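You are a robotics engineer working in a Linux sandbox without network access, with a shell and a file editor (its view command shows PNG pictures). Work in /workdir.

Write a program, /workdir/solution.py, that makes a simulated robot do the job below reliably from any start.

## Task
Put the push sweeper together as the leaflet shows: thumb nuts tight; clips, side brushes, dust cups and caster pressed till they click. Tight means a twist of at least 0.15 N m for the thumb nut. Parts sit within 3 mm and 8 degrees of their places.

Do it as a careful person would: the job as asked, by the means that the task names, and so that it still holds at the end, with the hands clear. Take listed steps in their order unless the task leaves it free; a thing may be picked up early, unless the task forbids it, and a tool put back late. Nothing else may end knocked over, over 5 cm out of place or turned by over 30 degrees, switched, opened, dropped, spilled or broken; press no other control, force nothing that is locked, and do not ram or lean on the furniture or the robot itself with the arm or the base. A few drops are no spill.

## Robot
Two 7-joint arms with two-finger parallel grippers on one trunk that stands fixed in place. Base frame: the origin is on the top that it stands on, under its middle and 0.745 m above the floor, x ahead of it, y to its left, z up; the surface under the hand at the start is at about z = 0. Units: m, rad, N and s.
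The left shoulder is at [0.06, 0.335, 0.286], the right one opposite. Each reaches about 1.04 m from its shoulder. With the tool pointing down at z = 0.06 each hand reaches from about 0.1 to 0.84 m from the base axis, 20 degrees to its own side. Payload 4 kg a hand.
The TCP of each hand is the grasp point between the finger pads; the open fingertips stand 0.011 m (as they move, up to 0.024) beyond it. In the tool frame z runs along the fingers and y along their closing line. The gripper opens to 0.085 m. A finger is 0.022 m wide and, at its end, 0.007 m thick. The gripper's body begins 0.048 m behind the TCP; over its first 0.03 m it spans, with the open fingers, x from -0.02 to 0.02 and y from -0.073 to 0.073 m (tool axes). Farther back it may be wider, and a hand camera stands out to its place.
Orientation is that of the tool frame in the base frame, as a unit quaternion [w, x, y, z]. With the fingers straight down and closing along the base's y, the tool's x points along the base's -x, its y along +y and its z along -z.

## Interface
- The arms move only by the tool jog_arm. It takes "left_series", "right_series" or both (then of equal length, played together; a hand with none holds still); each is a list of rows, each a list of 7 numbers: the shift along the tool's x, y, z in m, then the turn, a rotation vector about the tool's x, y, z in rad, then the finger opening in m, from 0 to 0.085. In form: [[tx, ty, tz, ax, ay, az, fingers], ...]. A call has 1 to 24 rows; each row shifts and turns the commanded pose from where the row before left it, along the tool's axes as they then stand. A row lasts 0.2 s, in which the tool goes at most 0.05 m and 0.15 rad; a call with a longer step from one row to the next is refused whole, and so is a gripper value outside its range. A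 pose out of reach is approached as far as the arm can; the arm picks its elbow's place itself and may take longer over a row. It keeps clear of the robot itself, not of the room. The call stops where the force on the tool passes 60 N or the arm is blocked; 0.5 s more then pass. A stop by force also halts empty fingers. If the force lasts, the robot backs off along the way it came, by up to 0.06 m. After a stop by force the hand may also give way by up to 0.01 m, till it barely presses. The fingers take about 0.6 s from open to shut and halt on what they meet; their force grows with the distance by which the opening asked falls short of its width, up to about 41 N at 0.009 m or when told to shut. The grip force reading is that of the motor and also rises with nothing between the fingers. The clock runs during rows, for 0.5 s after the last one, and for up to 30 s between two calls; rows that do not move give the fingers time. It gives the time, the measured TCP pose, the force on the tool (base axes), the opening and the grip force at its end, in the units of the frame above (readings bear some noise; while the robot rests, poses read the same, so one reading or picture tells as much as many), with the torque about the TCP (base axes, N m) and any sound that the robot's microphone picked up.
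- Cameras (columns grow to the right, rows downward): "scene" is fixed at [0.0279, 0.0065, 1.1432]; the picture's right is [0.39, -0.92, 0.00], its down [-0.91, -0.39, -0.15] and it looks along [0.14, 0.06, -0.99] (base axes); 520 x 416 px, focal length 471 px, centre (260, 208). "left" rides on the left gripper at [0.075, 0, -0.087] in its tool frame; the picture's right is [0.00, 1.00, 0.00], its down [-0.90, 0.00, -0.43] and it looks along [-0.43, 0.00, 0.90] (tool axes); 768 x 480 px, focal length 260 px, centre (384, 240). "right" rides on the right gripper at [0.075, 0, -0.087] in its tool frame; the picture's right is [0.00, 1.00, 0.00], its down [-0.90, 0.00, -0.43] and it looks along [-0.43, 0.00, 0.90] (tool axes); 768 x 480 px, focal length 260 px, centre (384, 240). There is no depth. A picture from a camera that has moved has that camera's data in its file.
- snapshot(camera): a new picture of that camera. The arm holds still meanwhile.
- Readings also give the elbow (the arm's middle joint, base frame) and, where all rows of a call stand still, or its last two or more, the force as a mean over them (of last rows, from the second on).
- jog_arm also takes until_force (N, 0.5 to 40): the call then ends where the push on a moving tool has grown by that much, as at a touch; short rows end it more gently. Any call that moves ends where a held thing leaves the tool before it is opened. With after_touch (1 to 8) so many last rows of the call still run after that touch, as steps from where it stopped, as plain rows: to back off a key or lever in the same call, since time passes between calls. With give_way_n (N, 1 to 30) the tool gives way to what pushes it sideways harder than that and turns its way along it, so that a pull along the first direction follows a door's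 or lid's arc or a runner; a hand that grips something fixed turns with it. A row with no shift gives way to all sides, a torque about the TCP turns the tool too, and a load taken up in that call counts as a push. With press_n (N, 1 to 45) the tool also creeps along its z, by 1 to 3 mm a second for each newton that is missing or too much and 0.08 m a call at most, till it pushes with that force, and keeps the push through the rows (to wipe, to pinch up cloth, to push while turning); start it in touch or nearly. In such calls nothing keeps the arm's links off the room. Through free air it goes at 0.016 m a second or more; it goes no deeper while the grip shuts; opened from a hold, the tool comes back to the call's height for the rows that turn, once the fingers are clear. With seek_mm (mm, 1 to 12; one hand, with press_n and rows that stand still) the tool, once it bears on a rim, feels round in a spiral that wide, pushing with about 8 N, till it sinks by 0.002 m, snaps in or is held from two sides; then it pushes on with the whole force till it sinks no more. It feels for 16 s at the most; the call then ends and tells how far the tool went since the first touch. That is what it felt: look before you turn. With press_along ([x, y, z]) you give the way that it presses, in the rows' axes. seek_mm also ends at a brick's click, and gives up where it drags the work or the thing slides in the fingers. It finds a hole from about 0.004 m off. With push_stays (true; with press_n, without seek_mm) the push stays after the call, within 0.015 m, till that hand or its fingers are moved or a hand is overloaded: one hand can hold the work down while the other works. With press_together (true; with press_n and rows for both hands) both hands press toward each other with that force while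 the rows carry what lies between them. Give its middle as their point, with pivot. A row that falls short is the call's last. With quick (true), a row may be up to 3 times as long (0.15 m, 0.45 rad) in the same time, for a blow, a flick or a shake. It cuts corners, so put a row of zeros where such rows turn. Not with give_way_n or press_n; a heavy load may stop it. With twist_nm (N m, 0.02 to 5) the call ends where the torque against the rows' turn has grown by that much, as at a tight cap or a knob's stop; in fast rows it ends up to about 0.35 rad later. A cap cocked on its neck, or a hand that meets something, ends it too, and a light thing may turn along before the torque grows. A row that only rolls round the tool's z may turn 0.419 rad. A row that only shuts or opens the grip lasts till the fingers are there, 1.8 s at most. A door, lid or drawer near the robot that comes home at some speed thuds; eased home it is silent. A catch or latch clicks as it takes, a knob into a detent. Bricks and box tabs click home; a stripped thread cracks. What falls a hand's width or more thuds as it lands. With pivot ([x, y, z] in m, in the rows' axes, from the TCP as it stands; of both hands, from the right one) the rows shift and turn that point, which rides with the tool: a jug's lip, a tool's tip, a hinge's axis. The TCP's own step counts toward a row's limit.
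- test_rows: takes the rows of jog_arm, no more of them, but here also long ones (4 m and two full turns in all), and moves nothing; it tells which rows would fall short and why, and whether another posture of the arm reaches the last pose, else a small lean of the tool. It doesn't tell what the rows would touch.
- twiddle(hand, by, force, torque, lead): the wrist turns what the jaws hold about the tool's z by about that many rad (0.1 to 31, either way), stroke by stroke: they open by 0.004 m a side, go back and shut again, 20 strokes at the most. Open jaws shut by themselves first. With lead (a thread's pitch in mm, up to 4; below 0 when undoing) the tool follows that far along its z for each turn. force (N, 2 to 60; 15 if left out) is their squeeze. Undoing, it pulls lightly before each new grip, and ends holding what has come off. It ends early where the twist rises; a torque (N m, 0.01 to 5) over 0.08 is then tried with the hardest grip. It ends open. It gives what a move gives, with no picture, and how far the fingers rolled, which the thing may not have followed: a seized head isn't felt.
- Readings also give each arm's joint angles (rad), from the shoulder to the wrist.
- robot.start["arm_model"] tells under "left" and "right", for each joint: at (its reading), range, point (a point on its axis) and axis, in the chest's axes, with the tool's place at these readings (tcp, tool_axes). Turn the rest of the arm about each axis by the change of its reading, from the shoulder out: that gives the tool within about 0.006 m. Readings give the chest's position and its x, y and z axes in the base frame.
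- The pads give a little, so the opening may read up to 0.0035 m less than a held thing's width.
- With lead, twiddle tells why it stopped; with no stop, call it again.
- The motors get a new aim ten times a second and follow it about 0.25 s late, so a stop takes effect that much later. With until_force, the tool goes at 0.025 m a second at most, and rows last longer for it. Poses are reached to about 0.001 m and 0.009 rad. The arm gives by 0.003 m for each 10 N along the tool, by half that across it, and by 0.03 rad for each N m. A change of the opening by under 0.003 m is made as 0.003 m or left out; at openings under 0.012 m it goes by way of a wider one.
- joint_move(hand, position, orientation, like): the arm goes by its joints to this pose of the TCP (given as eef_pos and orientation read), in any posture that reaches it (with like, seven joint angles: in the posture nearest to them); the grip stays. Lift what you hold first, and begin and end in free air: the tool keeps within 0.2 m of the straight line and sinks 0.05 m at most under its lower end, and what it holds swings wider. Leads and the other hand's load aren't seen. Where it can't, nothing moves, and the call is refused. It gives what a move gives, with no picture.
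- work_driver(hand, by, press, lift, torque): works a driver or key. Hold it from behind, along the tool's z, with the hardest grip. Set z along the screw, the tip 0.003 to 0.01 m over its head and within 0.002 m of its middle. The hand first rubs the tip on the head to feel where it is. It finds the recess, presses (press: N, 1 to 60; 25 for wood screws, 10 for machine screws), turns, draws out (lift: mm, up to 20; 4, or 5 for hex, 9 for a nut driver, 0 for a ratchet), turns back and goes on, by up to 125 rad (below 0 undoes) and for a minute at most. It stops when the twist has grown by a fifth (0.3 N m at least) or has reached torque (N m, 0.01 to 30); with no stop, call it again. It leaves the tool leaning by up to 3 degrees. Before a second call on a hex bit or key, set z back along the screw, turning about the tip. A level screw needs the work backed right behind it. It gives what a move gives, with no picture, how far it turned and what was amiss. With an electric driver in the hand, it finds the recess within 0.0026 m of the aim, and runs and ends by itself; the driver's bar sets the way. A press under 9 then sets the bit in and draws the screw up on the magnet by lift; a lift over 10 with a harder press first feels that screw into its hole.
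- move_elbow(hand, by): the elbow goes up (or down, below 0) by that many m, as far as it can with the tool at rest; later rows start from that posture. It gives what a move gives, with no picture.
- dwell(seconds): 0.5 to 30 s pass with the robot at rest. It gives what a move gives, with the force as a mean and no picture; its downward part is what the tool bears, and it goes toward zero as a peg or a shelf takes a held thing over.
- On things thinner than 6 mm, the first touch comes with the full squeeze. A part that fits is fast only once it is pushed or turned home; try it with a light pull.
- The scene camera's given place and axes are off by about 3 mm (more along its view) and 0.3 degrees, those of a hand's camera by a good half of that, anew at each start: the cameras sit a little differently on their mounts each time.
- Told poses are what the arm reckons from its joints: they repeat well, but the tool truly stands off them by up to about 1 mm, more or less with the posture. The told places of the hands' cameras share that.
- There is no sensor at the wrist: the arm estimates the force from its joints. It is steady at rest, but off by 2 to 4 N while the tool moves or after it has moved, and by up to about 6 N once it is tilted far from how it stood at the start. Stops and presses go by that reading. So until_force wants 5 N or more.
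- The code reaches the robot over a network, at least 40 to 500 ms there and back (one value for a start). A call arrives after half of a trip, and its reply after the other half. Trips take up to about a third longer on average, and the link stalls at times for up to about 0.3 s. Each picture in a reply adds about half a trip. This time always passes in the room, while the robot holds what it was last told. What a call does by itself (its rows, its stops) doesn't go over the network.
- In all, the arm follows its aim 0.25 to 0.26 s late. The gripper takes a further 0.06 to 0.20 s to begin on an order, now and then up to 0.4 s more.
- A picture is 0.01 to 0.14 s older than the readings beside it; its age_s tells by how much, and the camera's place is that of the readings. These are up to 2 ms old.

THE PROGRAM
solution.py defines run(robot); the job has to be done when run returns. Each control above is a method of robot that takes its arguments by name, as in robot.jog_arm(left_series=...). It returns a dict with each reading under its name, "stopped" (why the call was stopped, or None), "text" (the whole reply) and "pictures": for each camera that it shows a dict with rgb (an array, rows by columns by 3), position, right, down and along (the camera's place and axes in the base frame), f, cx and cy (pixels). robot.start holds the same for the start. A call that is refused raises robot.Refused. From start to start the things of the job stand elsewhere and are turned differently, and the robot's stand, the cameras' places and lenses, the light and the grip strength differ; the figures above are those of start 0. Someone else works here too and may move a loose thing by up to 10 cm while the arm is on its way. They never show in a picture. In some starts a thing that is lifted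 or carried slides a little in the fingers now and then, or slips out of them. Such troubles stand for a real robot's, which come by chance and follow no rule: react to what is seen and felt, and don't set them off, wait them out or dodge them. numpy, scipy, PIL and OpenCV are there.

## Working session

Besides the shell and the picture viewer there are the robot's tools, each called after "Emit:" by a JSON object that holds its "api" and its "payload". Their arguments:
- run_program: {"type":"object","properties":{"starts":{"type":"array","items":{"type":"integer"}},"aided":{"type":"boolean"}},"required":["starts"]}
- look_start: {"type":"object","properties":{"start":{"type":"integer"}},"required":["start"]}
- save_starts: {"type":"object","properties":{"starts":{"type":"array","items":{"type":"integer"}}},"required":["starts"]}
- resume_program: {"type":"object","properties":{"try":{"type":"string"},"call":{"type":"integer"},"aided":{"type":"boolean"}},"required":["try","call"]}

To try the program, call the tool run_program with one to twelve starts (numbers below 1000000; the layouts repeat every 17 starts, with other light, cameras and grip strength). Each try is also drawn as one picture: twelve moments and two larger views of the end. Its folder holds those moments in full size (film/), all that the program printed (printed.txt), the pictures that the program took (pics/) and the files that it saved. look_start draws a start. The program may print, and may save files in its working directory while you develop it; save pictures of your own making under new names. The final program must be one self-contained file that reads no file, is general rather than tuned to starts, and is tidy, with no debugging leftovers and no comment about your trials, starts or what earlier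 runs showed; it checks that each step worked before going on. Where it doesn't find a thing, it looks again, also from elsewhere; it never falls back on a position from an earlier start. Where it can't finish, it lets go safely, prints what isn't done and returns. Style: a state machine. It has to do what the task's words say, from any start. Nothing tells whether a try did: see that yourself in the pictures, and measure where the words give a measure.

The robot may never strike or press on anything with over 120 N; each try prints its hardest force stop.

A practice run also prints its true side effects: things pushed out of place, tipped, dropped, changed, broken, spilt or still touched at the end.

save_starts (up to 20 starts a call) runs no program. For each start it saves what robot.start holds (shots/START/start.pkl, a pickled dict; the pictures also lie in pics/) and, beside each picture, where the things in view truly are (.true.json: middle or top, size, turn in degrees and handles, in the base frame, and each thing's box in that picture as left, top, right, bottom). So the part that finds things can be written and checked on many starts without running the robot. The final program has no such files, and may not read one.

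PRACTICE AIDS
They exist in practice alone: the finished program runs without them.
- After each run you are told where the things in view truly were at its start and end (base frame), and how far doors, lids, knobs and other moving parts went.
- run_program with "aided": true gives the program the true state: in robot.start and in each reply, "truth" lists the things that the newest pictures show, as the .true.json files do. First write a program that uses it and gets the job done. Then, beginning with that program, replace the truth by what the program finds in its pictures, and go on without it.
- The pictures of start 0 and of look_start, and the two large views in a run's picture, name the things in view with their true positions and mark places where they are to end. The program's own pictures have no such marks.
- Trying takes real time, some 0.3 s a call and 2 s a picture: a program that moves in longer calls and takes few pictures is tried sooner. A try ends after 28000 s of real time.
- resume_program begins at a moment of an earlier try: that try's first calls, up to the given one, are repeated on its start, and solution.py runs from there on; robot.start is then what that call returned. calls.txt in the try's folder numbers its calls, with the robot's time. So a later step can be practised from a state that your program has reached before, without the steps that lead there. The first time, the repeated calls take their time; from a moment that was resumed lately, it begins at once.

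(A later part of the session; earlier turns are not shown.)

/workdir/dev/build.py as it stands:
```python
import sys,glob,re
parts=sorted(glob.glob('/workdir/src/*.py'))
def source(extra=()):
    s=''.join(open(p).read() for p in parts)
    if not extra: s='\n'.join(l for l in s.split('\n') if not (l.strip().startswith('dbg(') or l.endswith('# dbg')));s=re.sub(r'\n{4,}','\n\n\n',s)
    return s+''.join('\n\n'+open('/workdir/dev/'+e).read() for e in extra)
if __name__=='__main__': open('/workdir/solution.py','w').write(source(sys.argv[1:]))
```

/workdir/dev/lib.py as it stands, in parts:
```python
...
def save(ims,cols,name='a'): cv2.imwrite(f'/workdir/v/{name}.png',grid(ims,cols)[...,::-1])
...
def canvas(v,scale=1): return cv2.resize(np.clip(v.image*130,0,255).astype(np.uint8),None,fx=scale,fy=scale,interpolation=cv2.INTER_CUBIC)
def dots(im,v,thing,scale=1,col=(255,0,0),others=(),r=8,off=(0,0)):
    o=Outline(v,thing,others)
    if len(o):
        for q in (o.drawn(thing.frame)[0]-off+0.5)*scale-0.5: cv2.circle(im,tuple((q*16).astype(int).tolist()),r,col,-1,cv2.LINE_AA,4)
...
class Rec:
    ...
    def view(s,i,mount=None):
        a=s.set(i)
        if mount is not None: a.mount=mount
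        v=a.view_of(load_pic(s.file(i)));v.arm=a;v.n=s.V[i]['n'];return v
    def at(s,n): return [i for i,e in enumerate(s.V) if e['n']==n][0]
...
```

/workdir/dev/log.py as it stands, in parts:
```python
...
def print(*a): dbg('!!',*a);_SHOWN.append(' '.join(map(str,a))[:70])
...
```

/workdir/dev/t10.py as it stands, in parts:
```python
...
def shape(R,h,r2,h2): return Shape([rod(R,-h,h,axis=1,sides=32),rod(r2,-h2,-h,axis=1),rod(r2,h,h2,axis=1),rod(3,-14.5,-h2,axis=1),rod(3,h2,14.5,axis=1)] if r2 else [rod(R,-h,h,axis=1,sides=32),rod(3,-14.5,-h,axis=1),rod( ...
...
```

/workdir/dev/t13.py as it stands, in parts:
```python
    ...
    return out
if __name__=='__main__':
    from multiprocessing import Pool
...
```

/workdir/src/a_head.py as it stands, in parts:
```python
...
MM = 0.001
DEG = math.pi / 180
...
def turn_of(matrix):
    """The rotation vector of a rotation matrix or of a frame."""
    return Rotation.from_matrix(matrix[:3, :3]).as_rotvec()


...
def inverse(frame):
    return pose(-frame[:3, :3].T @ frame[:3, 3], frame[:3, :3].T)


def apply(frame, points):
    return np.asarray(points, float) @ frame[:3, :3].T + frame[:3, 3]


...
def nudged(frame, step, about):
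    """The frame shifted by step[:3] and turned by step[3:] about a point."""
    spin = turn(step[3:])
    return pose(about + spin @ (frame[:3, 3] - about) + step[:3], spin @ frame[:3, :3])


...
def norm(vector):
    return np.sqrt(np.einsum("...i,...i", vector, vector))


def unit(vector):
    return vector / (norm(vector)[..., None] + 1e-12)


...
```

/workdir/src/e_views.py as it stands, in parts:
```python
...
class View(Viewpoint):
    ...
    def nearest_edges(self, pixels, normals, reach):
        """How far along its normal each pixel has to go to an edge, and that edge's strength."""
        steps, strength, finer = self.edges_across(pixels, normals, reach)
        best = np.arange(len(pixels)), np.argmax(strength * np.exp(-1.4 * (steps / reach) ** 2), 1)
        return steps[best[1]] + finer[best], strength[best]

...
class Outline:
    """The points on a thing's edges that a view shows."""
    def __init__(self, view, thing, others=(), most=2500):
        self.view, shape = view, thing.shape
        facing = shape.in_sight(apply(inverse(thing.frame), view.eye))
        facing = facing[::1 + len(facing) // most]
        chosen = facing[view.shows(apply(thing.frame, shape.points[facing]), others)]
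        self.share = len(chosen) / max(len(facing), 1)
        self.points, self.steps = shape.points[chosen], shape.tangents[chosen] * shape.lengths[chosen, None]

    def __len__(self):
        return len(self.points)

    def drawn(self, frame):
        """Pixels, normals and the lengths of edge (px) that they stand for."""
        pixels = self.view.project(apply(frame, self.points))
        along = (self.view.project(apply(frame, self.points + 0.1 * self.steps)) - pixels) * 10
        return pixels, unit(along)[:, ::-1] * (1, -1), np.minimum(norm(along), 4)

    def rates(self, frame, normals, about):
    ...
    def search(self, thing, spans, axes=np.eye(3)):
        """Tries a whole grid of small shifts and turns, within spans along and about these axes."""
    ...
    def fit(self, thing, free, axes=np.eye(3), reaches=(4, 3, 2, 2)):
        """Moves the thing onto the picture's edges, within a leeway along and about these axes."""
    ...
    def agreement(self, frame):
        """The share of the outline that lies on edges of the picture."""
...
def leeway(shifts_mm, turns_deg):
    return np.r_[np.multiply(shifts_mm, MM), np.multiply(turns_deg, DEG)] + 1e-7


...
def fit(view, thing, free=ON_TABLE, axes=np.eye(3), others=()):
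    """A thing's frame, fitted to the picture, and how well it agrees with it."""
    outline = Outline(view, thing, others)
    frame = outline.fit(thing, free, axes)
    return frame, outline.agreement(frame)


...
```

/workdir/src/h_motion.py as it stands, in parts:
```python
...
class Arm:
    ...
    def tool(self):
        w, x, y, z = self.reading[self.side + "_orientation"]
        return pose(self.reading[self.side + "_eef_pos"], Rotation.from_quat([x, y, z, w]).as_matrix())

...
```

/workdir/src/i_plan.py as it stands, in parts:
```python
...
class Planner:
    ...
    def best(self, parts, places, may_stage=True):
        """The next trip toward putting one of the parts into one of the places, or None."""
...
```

View /workdir/v/a.png

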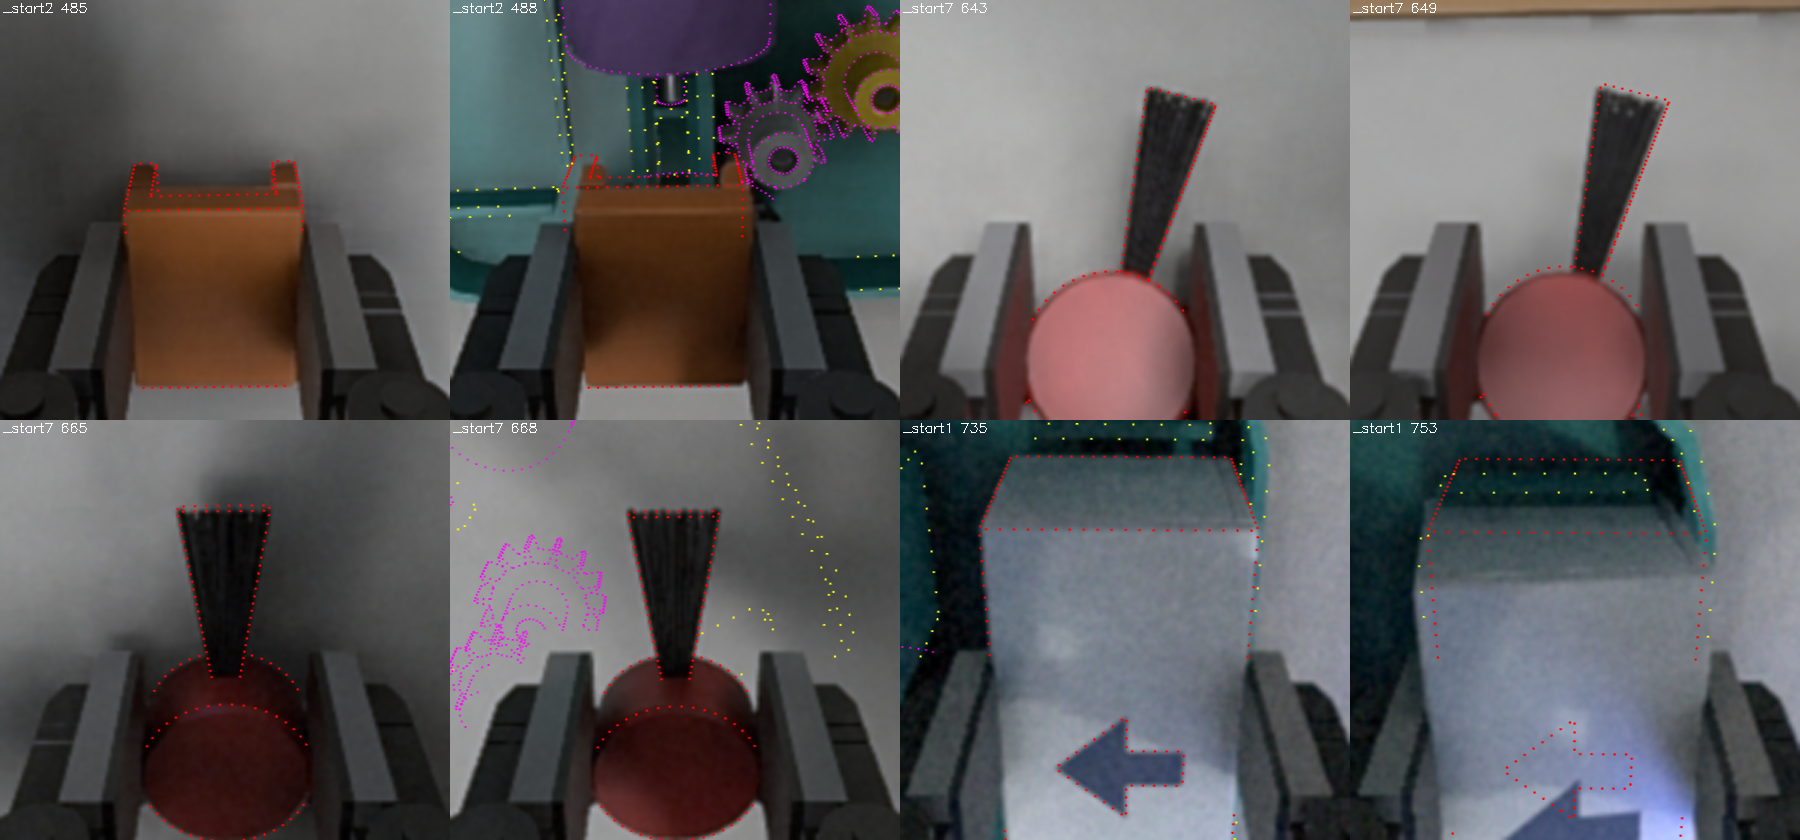

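```bash
cd /workdir; cp -r src /workdir/src_v1; python - <<'E'
s=open('src/e_views.py').read()
s=s.replace('''        self.points, self.steps = shape.points[chosen], shape.tangents[chosen] * shape.lengths[chosen, None]

''','''        self.points, self.steps = shape.points[chosen], shape.tangents[chosen] * shape.lengths[chosen, None]
        self.bias = 0

''')
s=s.replace('''        return pixels, unit(along)[:, ::-1] * (1, -1), np.minimum(norm(along), 4)
''','''        normals = unit(along)[:, ::-1] * (1, -1)
        return pixels + normals * self.bias, normals, np.minimum(norm(along), 4)

    def anchor(self, frame):
        """Pins the outline to the clear edges of its view, so that later views tell only what has changed."""
        gaps, strength = self.view.nearest_edges(*self.drawn(frame)[:2], 2)
        clear = strength > 0.4
        self.points, self.steps, self.bias = self.points[clear], self.steps[clear], gaps[clear, None]
''')
open('src/e_views.py','w').write(s)
E
cd dev; cat > t16.py <<'E'
from lib import *
def track(o,view,load,tool):
    o.view=view;stay=o.agreement(load.frame);axes=tool[:3,:3];pinch=tool[:3,3]+axes[:,2]*0.012;best=(load.frame,stay)
    for a in np.arange(-30,31,5)*DEG:
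        st=load.at(nudged(load.frame,np.r_[0,0,0,axes[:,1]*a],pinch))
        f=o.fit(st.at(o.search(st,leeway((6,0,8),(0,2.5,0)),axes)),leeway((1.5,0.2,1.5),(0.5,3,0.5)),axes,(3,2,2))
        g=o.agreement(f)-0.002*abs(a/DEG)
        if g>best[1]:best=(f,g)
    return stay,*best
def work(name):
    r=Rec(name);out=[];ims=[]
    for i,e in enumerate(r.V):
        if e['load'] and not r.V[i-1]['load']:
            v=r.view(i);a=v.arm;L=a.load.at(a.tool@a.load.frame);f,g=fit(v,L,leeway((1,1,0),(0,0,3)));held=inverse(a.tool)@f;o=Outline(v,L.at(f));n0=len(o);o.anchor(f);row=[]
            ref=canvas(v)[150:330,290:480]
            for j in (i+1,i+2):
                if not r.V[j]['load']:break
                w=r.view(j);T=w.arm.tool;L=L.at(T@held);stay,f2,g2=track(o,w,L,T);h2=inverse(T)@f2
                d=(apply(h2,L.shape.centre)-apply(held,L.shape.centre))/MM;p=turn_of(h2@inverse(held))[1]/DEG
                row.append(f'{stay:.2f}'+(f'>{g2:.2f}({d[0]:.1f},{d[2]:.1f},{p:.0f})' if g2>stay+0.1 else ''))
                if j==i+1 and (g2>stay+0.1 or stay<0.55) and w.arm.opening>0.005:
                    im=canvas(w);dots(im,w,L.at(f2),1,r=5);im=im[150:330,290:480].copy();cv2.putText(im,f'{name[-6:]} {e["n"]}',(3,12),0,0.45,(255,255,0),1);ims+=[ref,im]
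            out.append(f'{e["n"]}{L.kind.name[:6]}[{len(o)}/{n0}] '+' '.join(row))
    return name+' '+'; '.join(out),ims
if __name__=='__main__':
    from multiprocessing import Pool
    R=Pool(2).map(work,sys.argv[1:]);print('\n'.join(r[0] for r in R));save(sum([r[1] for r in R],[])[:48],8)
E
OMP_NUM_THREADS=1 python t16.py 013_start1 013_start2 013_start4 013_start5 013_start7 012_start1 012_start2
```

```text
013_start1 44small [97/114] 0.40 0.41; 124small [143/172] 0.36>0.61(-2.4,-0.2,-0); 145small [97/105] 0.34>0.77(0.2,-2.0,-0) 0.33>0.69(-0.2,-1.0,1); 170middle[133/141] 0.71 0.66; 233middle[132/158] 0.42>0.73(-0.7,-0.2,-0) 0.41>0.76(-0.4,-1.0,-1); 259large [212/246] 0.17; 276large [229/272] 0.31>0.43(-4.3,4.9,3) 0.28>0.44(-3.5,2.8,1); 302comb[226/266] 0.52>0.73(-0.2,0.1,0) 0.51>0.68(0.9,-1.2,1); 355roller[202/225] 0.31>0.75(-0.0,-0.4,4) 0.31>0.73(-1.0,-0.0,4); 414wheel[44/58] 0.81 0.71; 467wheel[41/59] 0.09>0.31(-1.6,5.7,-10); 483clip[99/107] 0.21>0.61(5.2,-4.7,6) 0.47>0.65(2.6,-2.7,3); 539cover[310/310] 0.50>0.96(0.1,0.2,0) 0.80>0.96(-0.2,0.4,-0); 598thumb [75/76] 0.57 0.59; 623side b[106/114] 0.40>0.70(-0.6,1.5,-0) 0.30>0.67(-0.2,1.3,-0); 681side b[277/314] 0.57>0.84(0.3,0.4,0) 0.56>0.80(0.3,0.2,0); 708dust c[161/186] 0.10>0.61(1.1,0.6,-0) 0.14>0.77(1.4,0.7,0)
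013_start2 44small [101/110] 0.61>0.79(-0.6,0.2,1) 0.63; 124small [118/133] 0.45>0.73(0.8,0.0,-2) 0.44>0.67(0.6,0.0,-0); 147middle[133/149] 0.72 0.72>0.83(-0.4,0.3,-0); 205middle[185/194] 0.53 0.56>0.79(1.2,-2.1,-1); 228large [246/274] 0.39 0.44; 282large [237/271] 0.38 0.44>0.54(-1.4,2.6,0); 307comb[140/205] 0.57>0.85(0.2,-1.4,-0); 350roller[107/174] 0.16>0.54(5.1,-6.4,2) 0.22>0.57(-1.2,-4.6,2); 406wheel[48/58] 0.67 0.53>0.71(1.3,-1.1,5); 460wheel[45/56] 0.57>0.74(1.2,-0.7,-5) 0.53>0.78(3.3,-3.8,10); 485clip[94/105] 0.54 0.18>0.68(-7.3,7.9,-25); 546clip[95/116] ; 561thumb [62/74] 0.34>0.62(2.3,-1.5,1) 0.37>0.61(-4.4,5.9,-6); 590side b[283/290] 0.48>0.93(0.4,0.1,0) 0.45>0.62(-0.3,1.2,-1); 645side b[274/289] 0.60>0.89(0.3,0.0,-0) 0.69>0.87(-0.2,0.3,0); 672dust c[187/187] 0.69>0.90(0.0,-0.0,0) 0.72>0.93(0.5,-0.1,0)
013_start4 44small [103/115] 0.40 0.39; 125small [122/134] 0.27>0.62(1.8,0.1,0) 0.28>0.54(0.9,0.7,0); 148middle[135/139] 0.41>0.81(-1.4,0.2,-0) 0.30>0.80(-1.1,-0.8,-0); 203middle[153/195] 0.60>0.72(1.3,-2.4,1) 0.80; 241large [307/333] 0.43>0.69(0.6,0.4,1); 259large [226/262] 0.33 0.51; 313comb[233/240] 0.38>0.82(0.7,-0.2,-0) 0.25>0.53(0.8,-0.0,-0); 371roller[166/189] 0.49>0.69(0.5,0.9,0) 0.47>0.71(0.7,-0.3,0); 452clip[101/106] 0.16>0.68(2.5,1.8,-9) 0.18>0.72(1.5,1.3,1); 516clip[119/144] ; 535cover[235/235] 0.44>0.89(-0.1,-0.3,0) 0.87; 592thumb [63/69] 0.51 0.26>0.37(-6.8,7.2,-2); 628thumb [49/70] 0.11>0.68(-7.3,4.7,-6) 0.08>0.63(-6.0,3.2,-4); 661side b[287/291] 0.36>0.48(-1.7,3.0,-2) 0.46>0.59(-1.6,1.4,-1); 724side b[171/176] 0.43>0.75(0.1,0.2,-2); 744side b[260/284] 0.23>0.51(1.1,-4.1,5) 0.23>0.55(1.1,-4.3,5); 772dust c[185/186] 0.84 0.56>0.90(0.9,-0.3,0)
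013_start5 56small [96/107] ; 71small [157/171] 0.58>0.73(-0.9,0.9,-0); 92small [112/117] 0.48>0.79(0.8,-0.1,-0) 0.34>0.77(1.2,0.1,0); 140middle[143/157] 0.70 0.68>0.78(-0.4,0.0,-0); 194middle[183/195] 0.42>0.67(-1.1,0.6,-1) 0.52>0.62(0.2,-0.5,2); 218large [223/288] 0.56>0.73(-0.3,-0.8,-1) 0.65; 273large [237/280] 0.63 0.64; 298comb[233/248] 0.54>0.84(-0.2,-0.7,-0) 0.66>0.80(-0.6,0.1,-1); 352roller[218/237] 0.38>0.78(0.1,1.4,3) 0.38>0.72(0.2,1.1,2); 437wheel[53/60] 0.64>0.81(-0.5,-0.1,-0) 0.61>0.79(-0.5,-0.1,-0); 490wheel[50/59] 0.70 0.62>0.78(0.4,0.4,-1); 516clip[90/111] 0.39>0.58(-3.7,6.9,-16) 0.37>0.57(-4.2,7.9,-17); 577clip[98/118] 0.71>0.84(0.2,0.1,1) 0.62>0.79(1.3,-1.6,1); 633side b[276/288] 0.07>0.19(-7.0,-7.1,-6); 649side b[247/290] 0.84 0.84
013_start7 45small [103/106] 0.43>0.79(-0.4,-0.4,1) 0.52>0.73(0.1,-1.0,2); 126small [94/101] 0.45>0.76(2.0,-1.4,-0) 0.54>0.78(1.2,-0.7,0); 152middle[123/129] 0.55 0.46; 208large [220/228] 0.44>0.66(0.7,0.0,-0) 0.38>0.68(1.4,-0.4,-0); 263large [264/296] 0.24; 280comb[254/265] 0.35>0.71(1.3,0.1,-0) 0.27>0.70(0.5,0.3,-0); 357roller[173/215] 0.58>0.91(-0.3,-0.0,-0) 0.35>0.80(-0.5,0.1,-0); 411wheel[50/58] 0.58>0.70(0.1,-0.8,-10) 0.43>0.66(-0.5,-1.1,-10); 465wheel[45/60] 0.76 0.77; 490clip[96/105] 0.69>0.82(0.5,-0.5,2) 0.68; 557cover[164/259] 0.12>0.53(-1.5,2.9,-1); 572thumb [58/75] 0.45>0.72(0.5,0.1,-0) 0.53>0.71(-1.9,2.6,-3); 596thumb [62/70] 0.39>0.53(-5.0,6.0,-6) 0.33>0.51(-3.0,4.1,-4); 643side b[121/122] 0.52>0.83(-1.5,1.6,0); 665side b[107/113] 0.88 0.89; 724dust c[177/186] 0.75>0.90(-0.1,-0.3,0); 743dust c[170/186] 0.45>0.89(0.9,-0.0,0) 0.49>0.85(0.5,0.6,1)
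012_start1 16small [149/180] 0.57>0.78(-0.3,-0.4,-1); 33small [96/112] 0.58 0.45>0.59(-0.4,-0.3,0); 55middle[130/133] 0.34 0.31>0.48(0.7,0.1,0); 80middle[140/163] 0.26 0.27; 105large [255/270] 0.70 0.69; 128large [258/281] 0.42 0.39>0.50(2.2,-5.5,-5); 151comb[152/342] 0.53 0.56>0.67(-0.2,0.4,0); 173roller[116/232] 0.44 0.27>0.49(-1.3,4.1,6); 199wheel[30/59] 0.62>0.73(2.0,-2.3,11) 0.61; 249clip[97/105] 0.22>0.76(2.2,-0.8,2) 0.25>0.68(-0.6,2.1,-1); 272cover[202/305] 0.20>0.92(1.1,4.0,0) 0.18>0.77(1.5,2.6,-0); 295thumb [37/71] 0.34>0.74(-6.8,6.6,-7) 0.23>0.74(-7.1,6.7,-8); 321thumb [72/82] 0.42>0.71(-6.3,8.2,-1); 344side b[74/194] 0.41 0.35; 440side b[127/267] 0.23>0.54(0.6,0.7,-1) 0.27>0.58(0.1,1.2,-1)
012_start2 15small [91/105] 0.75 0.71; 42middle[151/163] 0.62>0.76(-0.4,-0.3,-0) 0.52>0.78(-0.7,-0.0,-0); 67large [262/269] 0.35>0.52(-2.1,5.6,1) 0.34>0.47(1.5,-0.3,0); 87large [282/295] 0.73 0.49>0.73(-0.6,0.2,0); 112comb[113/166] 0.45>0.65(4.3,-7.3,2); 128comb[111/232] 0.70 0.52>0.70(-0.6,0.1,-0); 152roller[161/229] 0.53>0.65(-2.4,0.2,1) 0.40>0.55(-0.5,-1.0,1); 177wheel[52/57] 0.74 0.73; 213clip[90/105] 0.42>0.65(-6.5,8.3,-5) 0.39>0.61(-6.1,8.0,-7); 236clip[95/105] 0.71 0.78; 259cover[320/320] 0.28>0.50(-0.7,-3.2,2) 0.21>0.54(0.1,-5.1,2); 280thumb [79/89] 0.46>0.77(-1.2,0.7,-0) 0.37>0.73(-0.2,-1.0,0); 305thumb [55/70] 0.38>0.75(-6.5,8.3,-7) 0.32>0.66(-6.3,8.2,-7); 345side b[150/264] 0.35>0.65(0.6,1.3,-1) 0.38>0.69(0.6,1.1,-1); 366side b[227/267] 0.63 0.60>0.72(-2.8,2.8,-1); 388dust c[169/187] 0.32>0.81(-1.2,-1.1,-1) 0.54>0.86(-0.5,-0.4,-0); 411dust c[183/186] 0.77 0.86
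```

View /workdir/v/a.png

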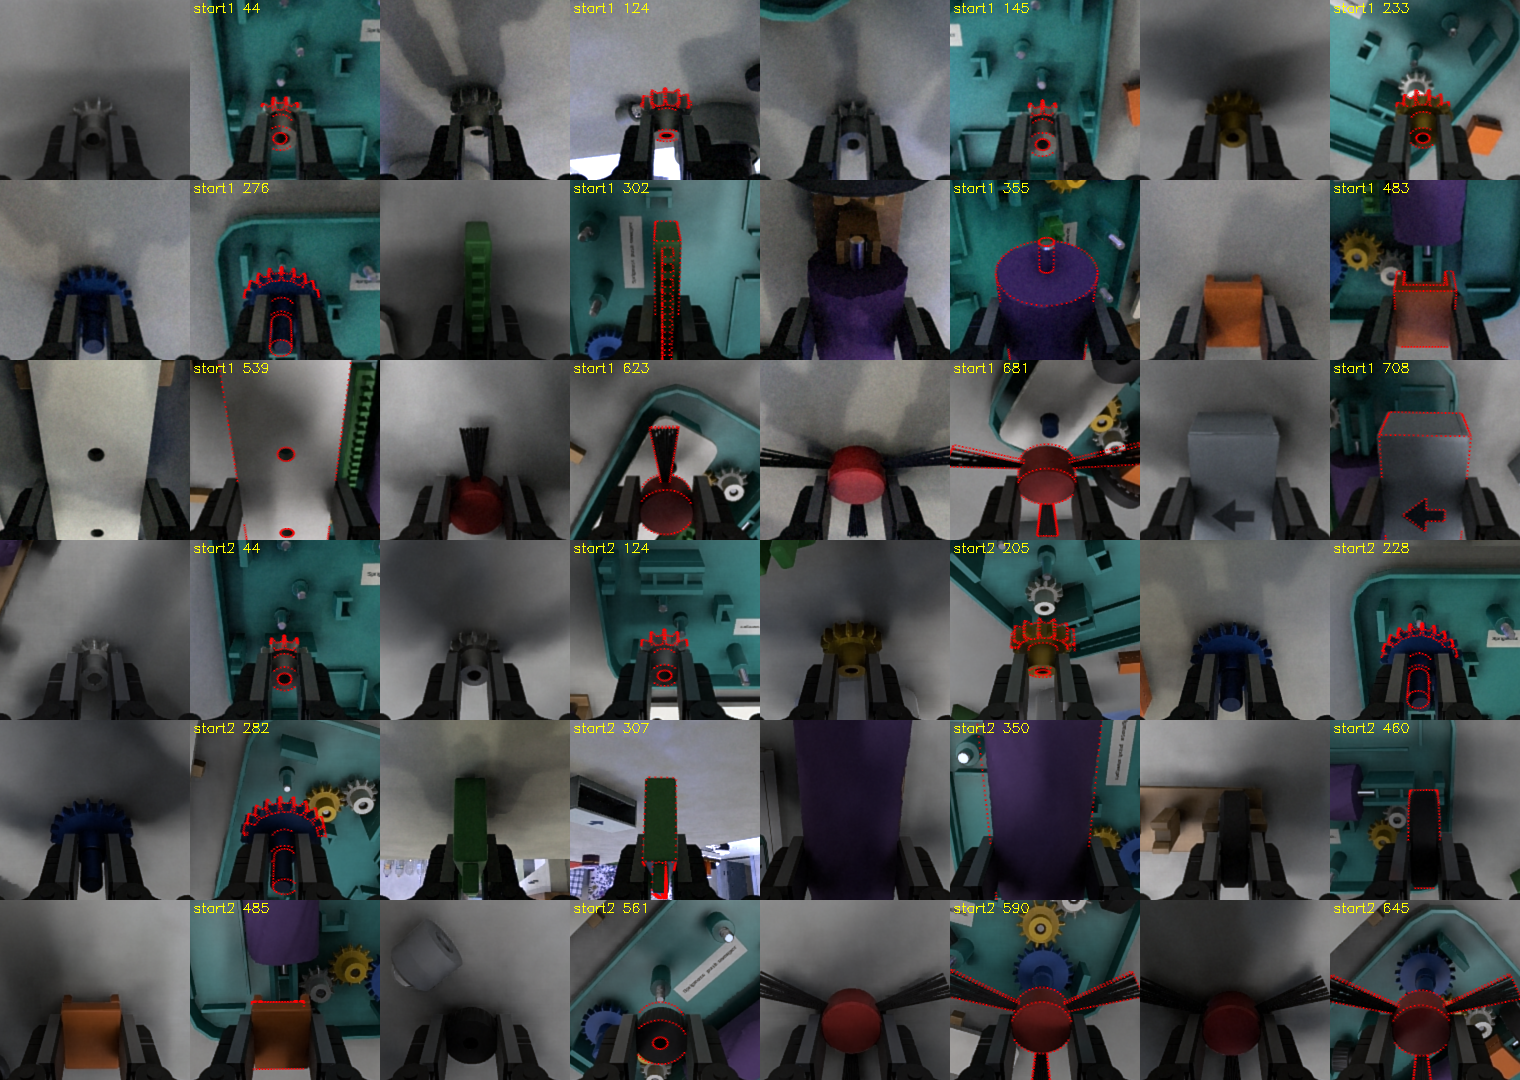

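```bash
cd /workdir && wc -l src/* dev/* && cat src/a_head.py src/b_solids.py src/c_shapes.py
```

```text
    89 src/a_head.py
   163 src/b_solids.py
    88 src/c_shapes.py
   123 src/d_robot.py
   317 src/e_views.py
   120 src/f_kinds.py
   124 src/g_finder.py
   277 src/h_motion.py
   112 src/i_plan.py
   125 src/j_scout.py
   281 src/k_job.py
     7 dev/build.py
     3 dev/cal.pkl
    78 dev/dims.py
    20 dev/e1.py
    26 dev/e2.py
    29 dev/e3.py
    13 dev/e4.py
    86 dev/explib.py
    98 dev/fitdims.py
    26 dev/grip.py
    20 dev/k.py
    78 dev/lib.py
    28 dev/log.py
     9 dev/m1.py
    23 dev/m2.py
    31 dev/m3.py
    26 dev/m4.py
    16 dev/mont.py
    13 dev/mosaic.py
    71 dev/old_a_head.py
   123 dev/old_b_solids.py
    17 dev/ov.py
    74 dev/shell.pkl
    10 dev/show.py
     9 dev/t1.py
    13 dev/t10.py
    25 dev/t11.py
    17 dev/t12.py
    15 dev/t13.py
    13 dev/t14.py
    13 dev/t15.py
    27 dev/t16.py
     6 dev/t2.py
    16 dev/t3.py
    11 dev/t4.py
    23 dev/t5.py
    31 dev/t6.py
    18 dev/t7.py
     8 dev/t8.py
    17 dev/t9.py
    23 dev/tri.py
    15 dev/z.py
  3044 total
"""Assembles the push sweeper, step by step as its leaflet shows."""
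import itertools
import math
from dataclasses import dataclass, field, replace
from enum import Enum, auto
from functools import lru_cache

import cv2
import numpy as np
from scipy.sparse.csgraph import dijkstra
from scipy.spatial import ConvexHull
from scipy.spatial.transform import Rotation

MM = 0.001
DEG = math.pi / 180
EX, EY, EZ = np.eye(3)
DOWN = np.diag([-1.0, 1.0, -1.0])


# ---------------------------------------------------------------- rigid motions

def turn(vector):
    """The rotation matrix of a rotation vector."""
    return cv2.Rodrigues(np.asarray(vector, float))[0]


def turn_of(matrix):
    """The rotation vector of a rotation matrix or of a frame."""
    return Rotation.from_matrix(matrix[:3, :3]).as_rotvec()


def pose(place=(0, 0, 0), axes=np.eye(3)):
    result = np.eye(4)
    result[:3, :3], result[:3, 3] = axes, place
    return result


def spun(vector):
    return pose(axes=turn(vector))


def flat_pose(x, y, yaw, z=0.0):
    return pose((x, y, z), turn(EZ * yaw))


def inverse(frame):
    return pose(-frame[:3, :3].T @ frame[:3, 3], frame[:3, :3].T)


def apply(frame, points):
    return np.asarray(points, float) @ frame[:3, :3].T + frame[:3, 3]


def shifted(frame, by):
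    return pose(frame[:3, 3] + by, frame[:3, :3])


def nudged(frame, step, about):
    """The frame shifted by step[:3] and turned by step[3:] about a point."""
    spin = turn(step[3:])
    return pose(about + spin @ (frame[:3, 3] - about) + step[:3], spin @ frame[:3, :3])


def yaw_of(frame):
    return math.atan2(frame[1, 0], frame[0, 0])


def wrap(angle, period=math.tau):
    return (angle + period / 2) % period - period / 2


def norm(vector):
    return np.sqrt(np.einsum("...i,...i", vector, vector))


def unit(vector):
    return vector / (norm(vector)[..., None] + 1e-12)


def angle_between(a, b):
    return math.acos(np.clip(unit(a) @ unit(b), -1, 1))


def aligning(a, b):
    """The least rotation that takes the direction a to the direction b."""
    axis = np.cross(a, b)
    if norm(axis) < 1e-9:
        axis = np.cross(a, EX if abs(unit(a)[0]) < 0.9 else EY)
    return turn(unit(axis) * angle_between(a, b))


# ---------------------------------------------------------------- shapes (given in mm)

class Solid:
    """A convex body between two outlines that have the same number of corners."""

    def __init__(self, foot, top):
        self.corners = np.vstack([foot, top]) * MM
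        self.sides = len(foot)
        foot, top = self.corners[:self.sides], self.corners[self.sides:]
        along = np.roll(foot, -1, 0) - foot
        cap = unit(np.cross(along[0], along[1]))
        normals = np.vstack([unit(np.cross(along, top - foot)), cap, cap])
        anchors = np.vstack([foot, foot[0], top[0]])
        outward = np.sign(np.sum(normals * (anchors - self.corners.mean(0)), 1))
        self.normals = normals * outward[:, None]
        self.offsets = np.sum(self.normals * anchors, 1)

    def turned(self, vector):
        corners = self.corners @ turn(vector).T / MM
        return Solid(corners[:self.sides], corners[self.sides:])

    def edges(self):
        """Rows of: corner, corner, normal on one side, normal on the other side."""
        n, c, f = self.sides, self.corners, self.normals
        for i in range(n):
            j = (i + 1) % n
            yield c[i], c[j], f[i], f[n]
            yield c[n + i], c[n + j], f[i], f[n + 1]
            yield c[i], c[n + i], f[i], f[(i - 1) % n]


def prism(outline, low, high, axis=2, top=None):
    """An outline drawn out along an axis."""
    def lifted(shape, level):
        return np.insert(np.asarray(shape, float), axis, level, 1)
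    return Solid(lifted(outline, low), lifted(outline if top is None else top, high))


def rectangle(x0, x1, y0, y1):
    return [(x0, y0), (x1, y0), (x1, y1), (x0, y1)]


def circle(radius, x=0.0, y=0.0, sides=24):
    angles = (np.arange(sides) + 0.5) * math.tau / sides
    return np.c_[x + radius * np.cos(angles), y + radius * np.sin(angles)]


def rounded(half_x, half_y, radius, steps):
    """A rectangle whose corners are rounded in so many steps."""
    points = []
    for k, (sx, sy) in enumerate([(1, 1), (-1, 1), (-1, -1), (1, -1)]):
        for angle in (k + np.linspace(0, 1, steps + 1)) * math.pi / 2:
            points.append((sx * (half_x - radius) + radius * math.cos(angle),
                           sy * (half_y - radius) + radius * math.sin(angle)))
    return np.array(points)


def box(x0, x1, y0, y1, z0, z1):
    return prism(rectangle(x0, x1, y0, y1), z0, z1)


def rod(radius, low, high, x=0.0, y=0.0, axis=2, top=None, sides=24):
    return prism(circle(radius, x, y, sides), low, high, axis,
                 None if top is None else circle(top, x, y, sides))


def mark(outline, level, axis=2, facing=1):
    """The edges of a hole or of a print on a flat face."""
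    corners = np.insert(np.asarray(outline, float), axis, level, 1) * MM
    normal = np.eye(3)[axis] * facing
    return [(a, b, normal, normal) for a, b in zip(corners, np.roll(corners, -1, 0))]


class Shape:
    """Solids and marks; with a spacing, points are strung along the edges that a picture may show."""

    def __init__(self, solids, marks=(), spacing=None):
        self.solids = solids
        self.corners = np.vstack([s.corners for s in solids])
        self.low, self.high = self.corners.min(0), self.corners.max(0)
        self.centre = (self.low + self.high) / 2
        self.radius = norm(self.corners - self.centre).max()
        self.normals = np.vstack([s.normals for s in solids]).astype(np.float32)
        self.offsets = np.concatenate([s.offsets for s in solids]).astype(np.float32)
        self.first_face = np.cumsum([0] + [len(s.offsets) for s in solids[:-1]])
        if spacing:
            self.string_points(marks, spacing * MM)

    def string_points(self, marks, spacing):
        lines = np.array([e for s in self.solids for e in s.edges()] + [e for m in marks for e in m])
        counts = np.maximum(1, np.round(norm(lines[:, 1] - lines[:, 0]) / spacing)).astype(int)
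        share = np.concatenate([(np.arange(n) + 0.5) / n for n in counts])[:, None]
        a, b, one, other = np.moveaxis(np.repeat(lines, counts, 0), 1, 0)
        points = a + (b - a) * share
        facing = np.sum(one * other, 1)
        beyond = [self.distance(points + 0.15 * MM * way) < 0
                  for way in (one - other, other - one, one + other)]
        is_mark = facing > 0.9999
        keep = is_mark | np.where(facing > 0.9, ~beyond[2], np.sum(beyond, 0) % 2 == 0)
        self.points, self.tangents = points[keep], unit(b - a)[keep]
        self.lengths = (norm(b - a) / np.repeat(counts, counts))[keep]
        self.one, self.other = one[keep], other[keep]
        self.sharp = (is_mark | (facing < 0.9))[keep]

    def distance(self, points, within=0.03):
        """At least how far the points are from the shape; below zero inside it."""
        result = np.maximum(self.low - points, points - self.high).max(1)
        near = np.flatnonzero(result < within)
        if len(near):
            beyond = points[near].astype(np.float32) @ self.normals.T - self.offsets
            result[near] = np.maximum(result[near], np.maximum.reduceat(beyond, self.first_face, 1).min(1))
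        return result

    def hides(self, eye, points, grow=-0.05 * MM):
        """Which of the points lie behind the shape, seen from the eye (all in its own frame)."""
        rays = points - eye
        lengths = norm(rays)
        nearest = np.clip(rays @ (self.centre - eye) / lengths ** 2, 0, 1)
        near = np.flatnonzero(norm(eye + rays * nearest[:, None] - self.centre) < self.radius + 2 * abs(grow))
        gap = (self.offsets + grow - self.normals @ eye).astype(np.float32)
        result = np.zeros(len(points), bool)
        for chunk in np.array_split(near, 1 + len(near) * len(gap) // 500000) if len(near) else ():
            rate = rays[chunk].astype(np.float32) @ self.normals.T
            rate[np.abs(rate) < 1e-9] = 1e-9
            meet = gap / rate
            enters = np.maximum.reduceat(np.where(rate < 0, meet, 0), self.first_face, 1)
            leaves = np.minimum.reduceat(np.where(rate > 0, meet, 2), self.first_face, 1)
            result[chunk] = ((enters < leaves) & (enters < 1 - 0.3 * MM / lengths[chunk, None])).any(1)
        return result

    def in_sight(self, eye):
        """The numbers of the edge points that the eye (in the shape's frame) can see."""
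        to_eye = eye - self.points
        one, other = np.sum(to_eye * self.one, 1) > 0, np.sum(to_eye * self.other, 1) > 0
        chosen = np.flatnonzero((one != other) | (self.sharp & one))
        return chosen[~self.hides(eye, self.points[chosen])]


@dataclass(eq=False)
class Thing:
    """A shape somewhere in the room."""
    shape: Shape
    frame: np.ndarray

    @property
    def centre(self):
        return apply(self.frame, self.shape.centre)

    @property
    def corners(self):
        return apply(self.frame, self.shape.corners)

    def at(self, frame):
        return replace(self, frame=frame)

    def distance(self, points, within=0.03):
        return self.shape.distance(apply(inverse(self.frame), points), within)

    def hides(self, eye, points, grow):
        back = inverse(self.frame)
        return self.shape.hides(apply(back, eye), apply(back, points), grow)


# ---------------------------------------------------------------- the sweeper's parts
# The shell's frame lies on the table under its middle, with x toward the gears.

def shell_shape():
    outer, inner = rounded(95, 137, 30, 3), rounded(92.3, 134.3, 27.3, 3)
    solids = [prism(inner, 0, 4.2), rod(8, 4.2, 30, -69), rod(4, 30, 39, -69)]
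    solids += [prism([outer[i - 1], outer[i], inner[i], inner[i - 1]], 0, 20) for i in range(len(outer))]
    for s in (1, -1):
        for x, y in ((6, 90), (28.4, 76), (61.1, 86.5)):
            solids += [rod(6.2, 4.2, 11, x, s * y), rod(3, 11, 27, x, s * y)]
        solids += [rod(7, 4.2, 31.5, 61.1, s * 27), rod(3, 31.5, 45.7, 61.1, s * 27),
                   box(49.1, 73.1, s * 110.5, s * 115.5, 4.2, 31.5)]
        for y0, y1 in ((65, 104), (120.5, 128)):
            solids.append(box(-22.45, -15.55, s * y0, s * y1, 4.2, 28.1))
            for k in (1, -1):
                cheek = [(9, 4.2), (9, 37.2), (5.75, 37.2), (3.45, 34.1), (3.45, 4.2)]
                solids.append(prism([(k * x - 19, z) for x, z in cheek], s * y0, s * y1, 1))
        solids += [box(-22.45, -15.55, s * y, s * (y + 2), 28.1, 34.2) for y in (75, 94)]
        solids += [box(7.1, 24.4, s * 46.55, s * 50.35, 4.2, 20)]
        solids += [box(x, x + 2.8, s * 39.1, s * 46.55, 4.2, 20) for x in (7.1, 21.6)]
        solids += [box(-84.8, -51.1, s * y, s * (y + 2.8), 4.2, 14) for y in (17.5, 108.6)]
        solids += [box(x, x + 2.15, s * 20, s * 100, 4.2, top) for x, top in ((-48.15, 9), (-91.8, 12))]
    return Shape(solids, [mark(rectangle(29, 45, -30, 30), 4.4)], 2.5)


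def gear_shape(teeth, radius, shaft=None):
    tooth = prism([(radius - 0.5, -1), (radius + 3.8, -0.4), (radius + 3.8, 0.4), (radius - 0.5, 1)], 0, 8)
    solids = [rod(radius, 0, 8), rod(7, 8, 20)] + [tooth.turned(EZ * k * math.tau / teeth) for k in range(teeth)]
    if shaft:
        return Shape(solids + [rod(5, 20, shaft)], [], 1.5)
    return Shape(solids, [mark(circle(3.35), 20), mark(circle(3.35), 0, facing=-1)], 1.5)


def comb_shape():
    teeth = [box(-2, 2, y - 1.4, y + 1.4, 28, 37) for y in range(-42, 43, 6)]
    return Shape([box(-5, 5, -46, 46, 0, 28)] + teeth, [], 2)


def roller_shape():
    return Shape([rod(21.5, -60.5, 60.5, axis=1), rod(3, -74, -60.5, axis=1), rod(3, 60.5, 74, axis=1)], [], 2)


def wheel_shape():
    return Shape([rod(26, -7, 7, axis=1, sides=32), rod(3, -14.5, -7, axis=1), rod(3, 7, 14.5, axis=1)], [], 1.5)


def clip_shape():
    legs = [box(x, x + 3.6, -17, 17, 0, 11.5) for x in (-13.3, 9.7)]
    return Shape([box(-13.3, 13.3, -17, 17, 11.5, 16)] + legs, [], 1.5)


def cover_shape():
    holes = [mark(circle(radius, 0, s * y), level, facing=facing) for s in (1, -1)
             for radius, y in ((3.7, 27), (5.9, 86.5)) for level, facing in ((6, 1), (0, -1))]
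    return Shape([prism(rounded(23, 117, 8, 4), 0, 6)], holes, 2)


def nut_shape():
    return Shape([rod(12.6, 0, 16)], [mark(circle(3.4), 16), mark(circle(3.4), 0, facing=-1)], 1.5)


def brush_shape():
    bristles = prism(rectangle(-2.2, 2.2, 5, 7), 12.9, 45.7, 0, rectangle(-6.1, 6.1, 14.4, 16.4))
    return Shape([rod(13.9, 0, 15)] + [bristles.turned(EZ * k * math.tau / 3) for k in range(3)], [], 1.5)


def caster_shape():
    return Shape([rod(11, 0, 18), rod(11, 18, 19.5, top=9), rod(7, 19.5, 23, top=5.8),
                  rod(5.8, 23, 26.5, top=2.4)], [], 1.5)


def cup_shape():
    arrow = [(-10.8, -3.65), (-1.3, -3.65), (-1.3, -10.7), (10.7, 0), (-1.3, 10.7), (-1.3, 3.65), (-10.8, 3.65)]
    mouth = mark(rectangle(-40.8, 40.8, 7.5, 31.5), 20, 0)
    return Shape([box(-20, 20, -43.4, 43.4, 0, 34)], [mark(arrow, 34), mouth], 2)


SHELL = shell_shape()
SHELL_BULK = Shape([prism(rounded(95, 137, 30, 3), 0, 20), box(-90, 85, -128, 128, 20, 58)])

# The leaflet's frame lies on the table under its lower edge, with x pointing away behind it.
LEAFLET_FACE = spun(-60 * DEG * EY)
LEAFLET = Shape([prism([(0, 0), (152, 265), (158, 265), (193, 0)], -213, 213, 1)])
LEAFLET_SHEET = Shape([box(6, 304, -210, 210, -1, 0)], [], 6)
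LEAFLET_DRAWINGS = ([(218, y) for y in range(-160, 161, 80)] + [(133, y) for y in (-160, 0, 80, 160)]
                    + [(45, 160), (50, 40), (50, -120)])
```

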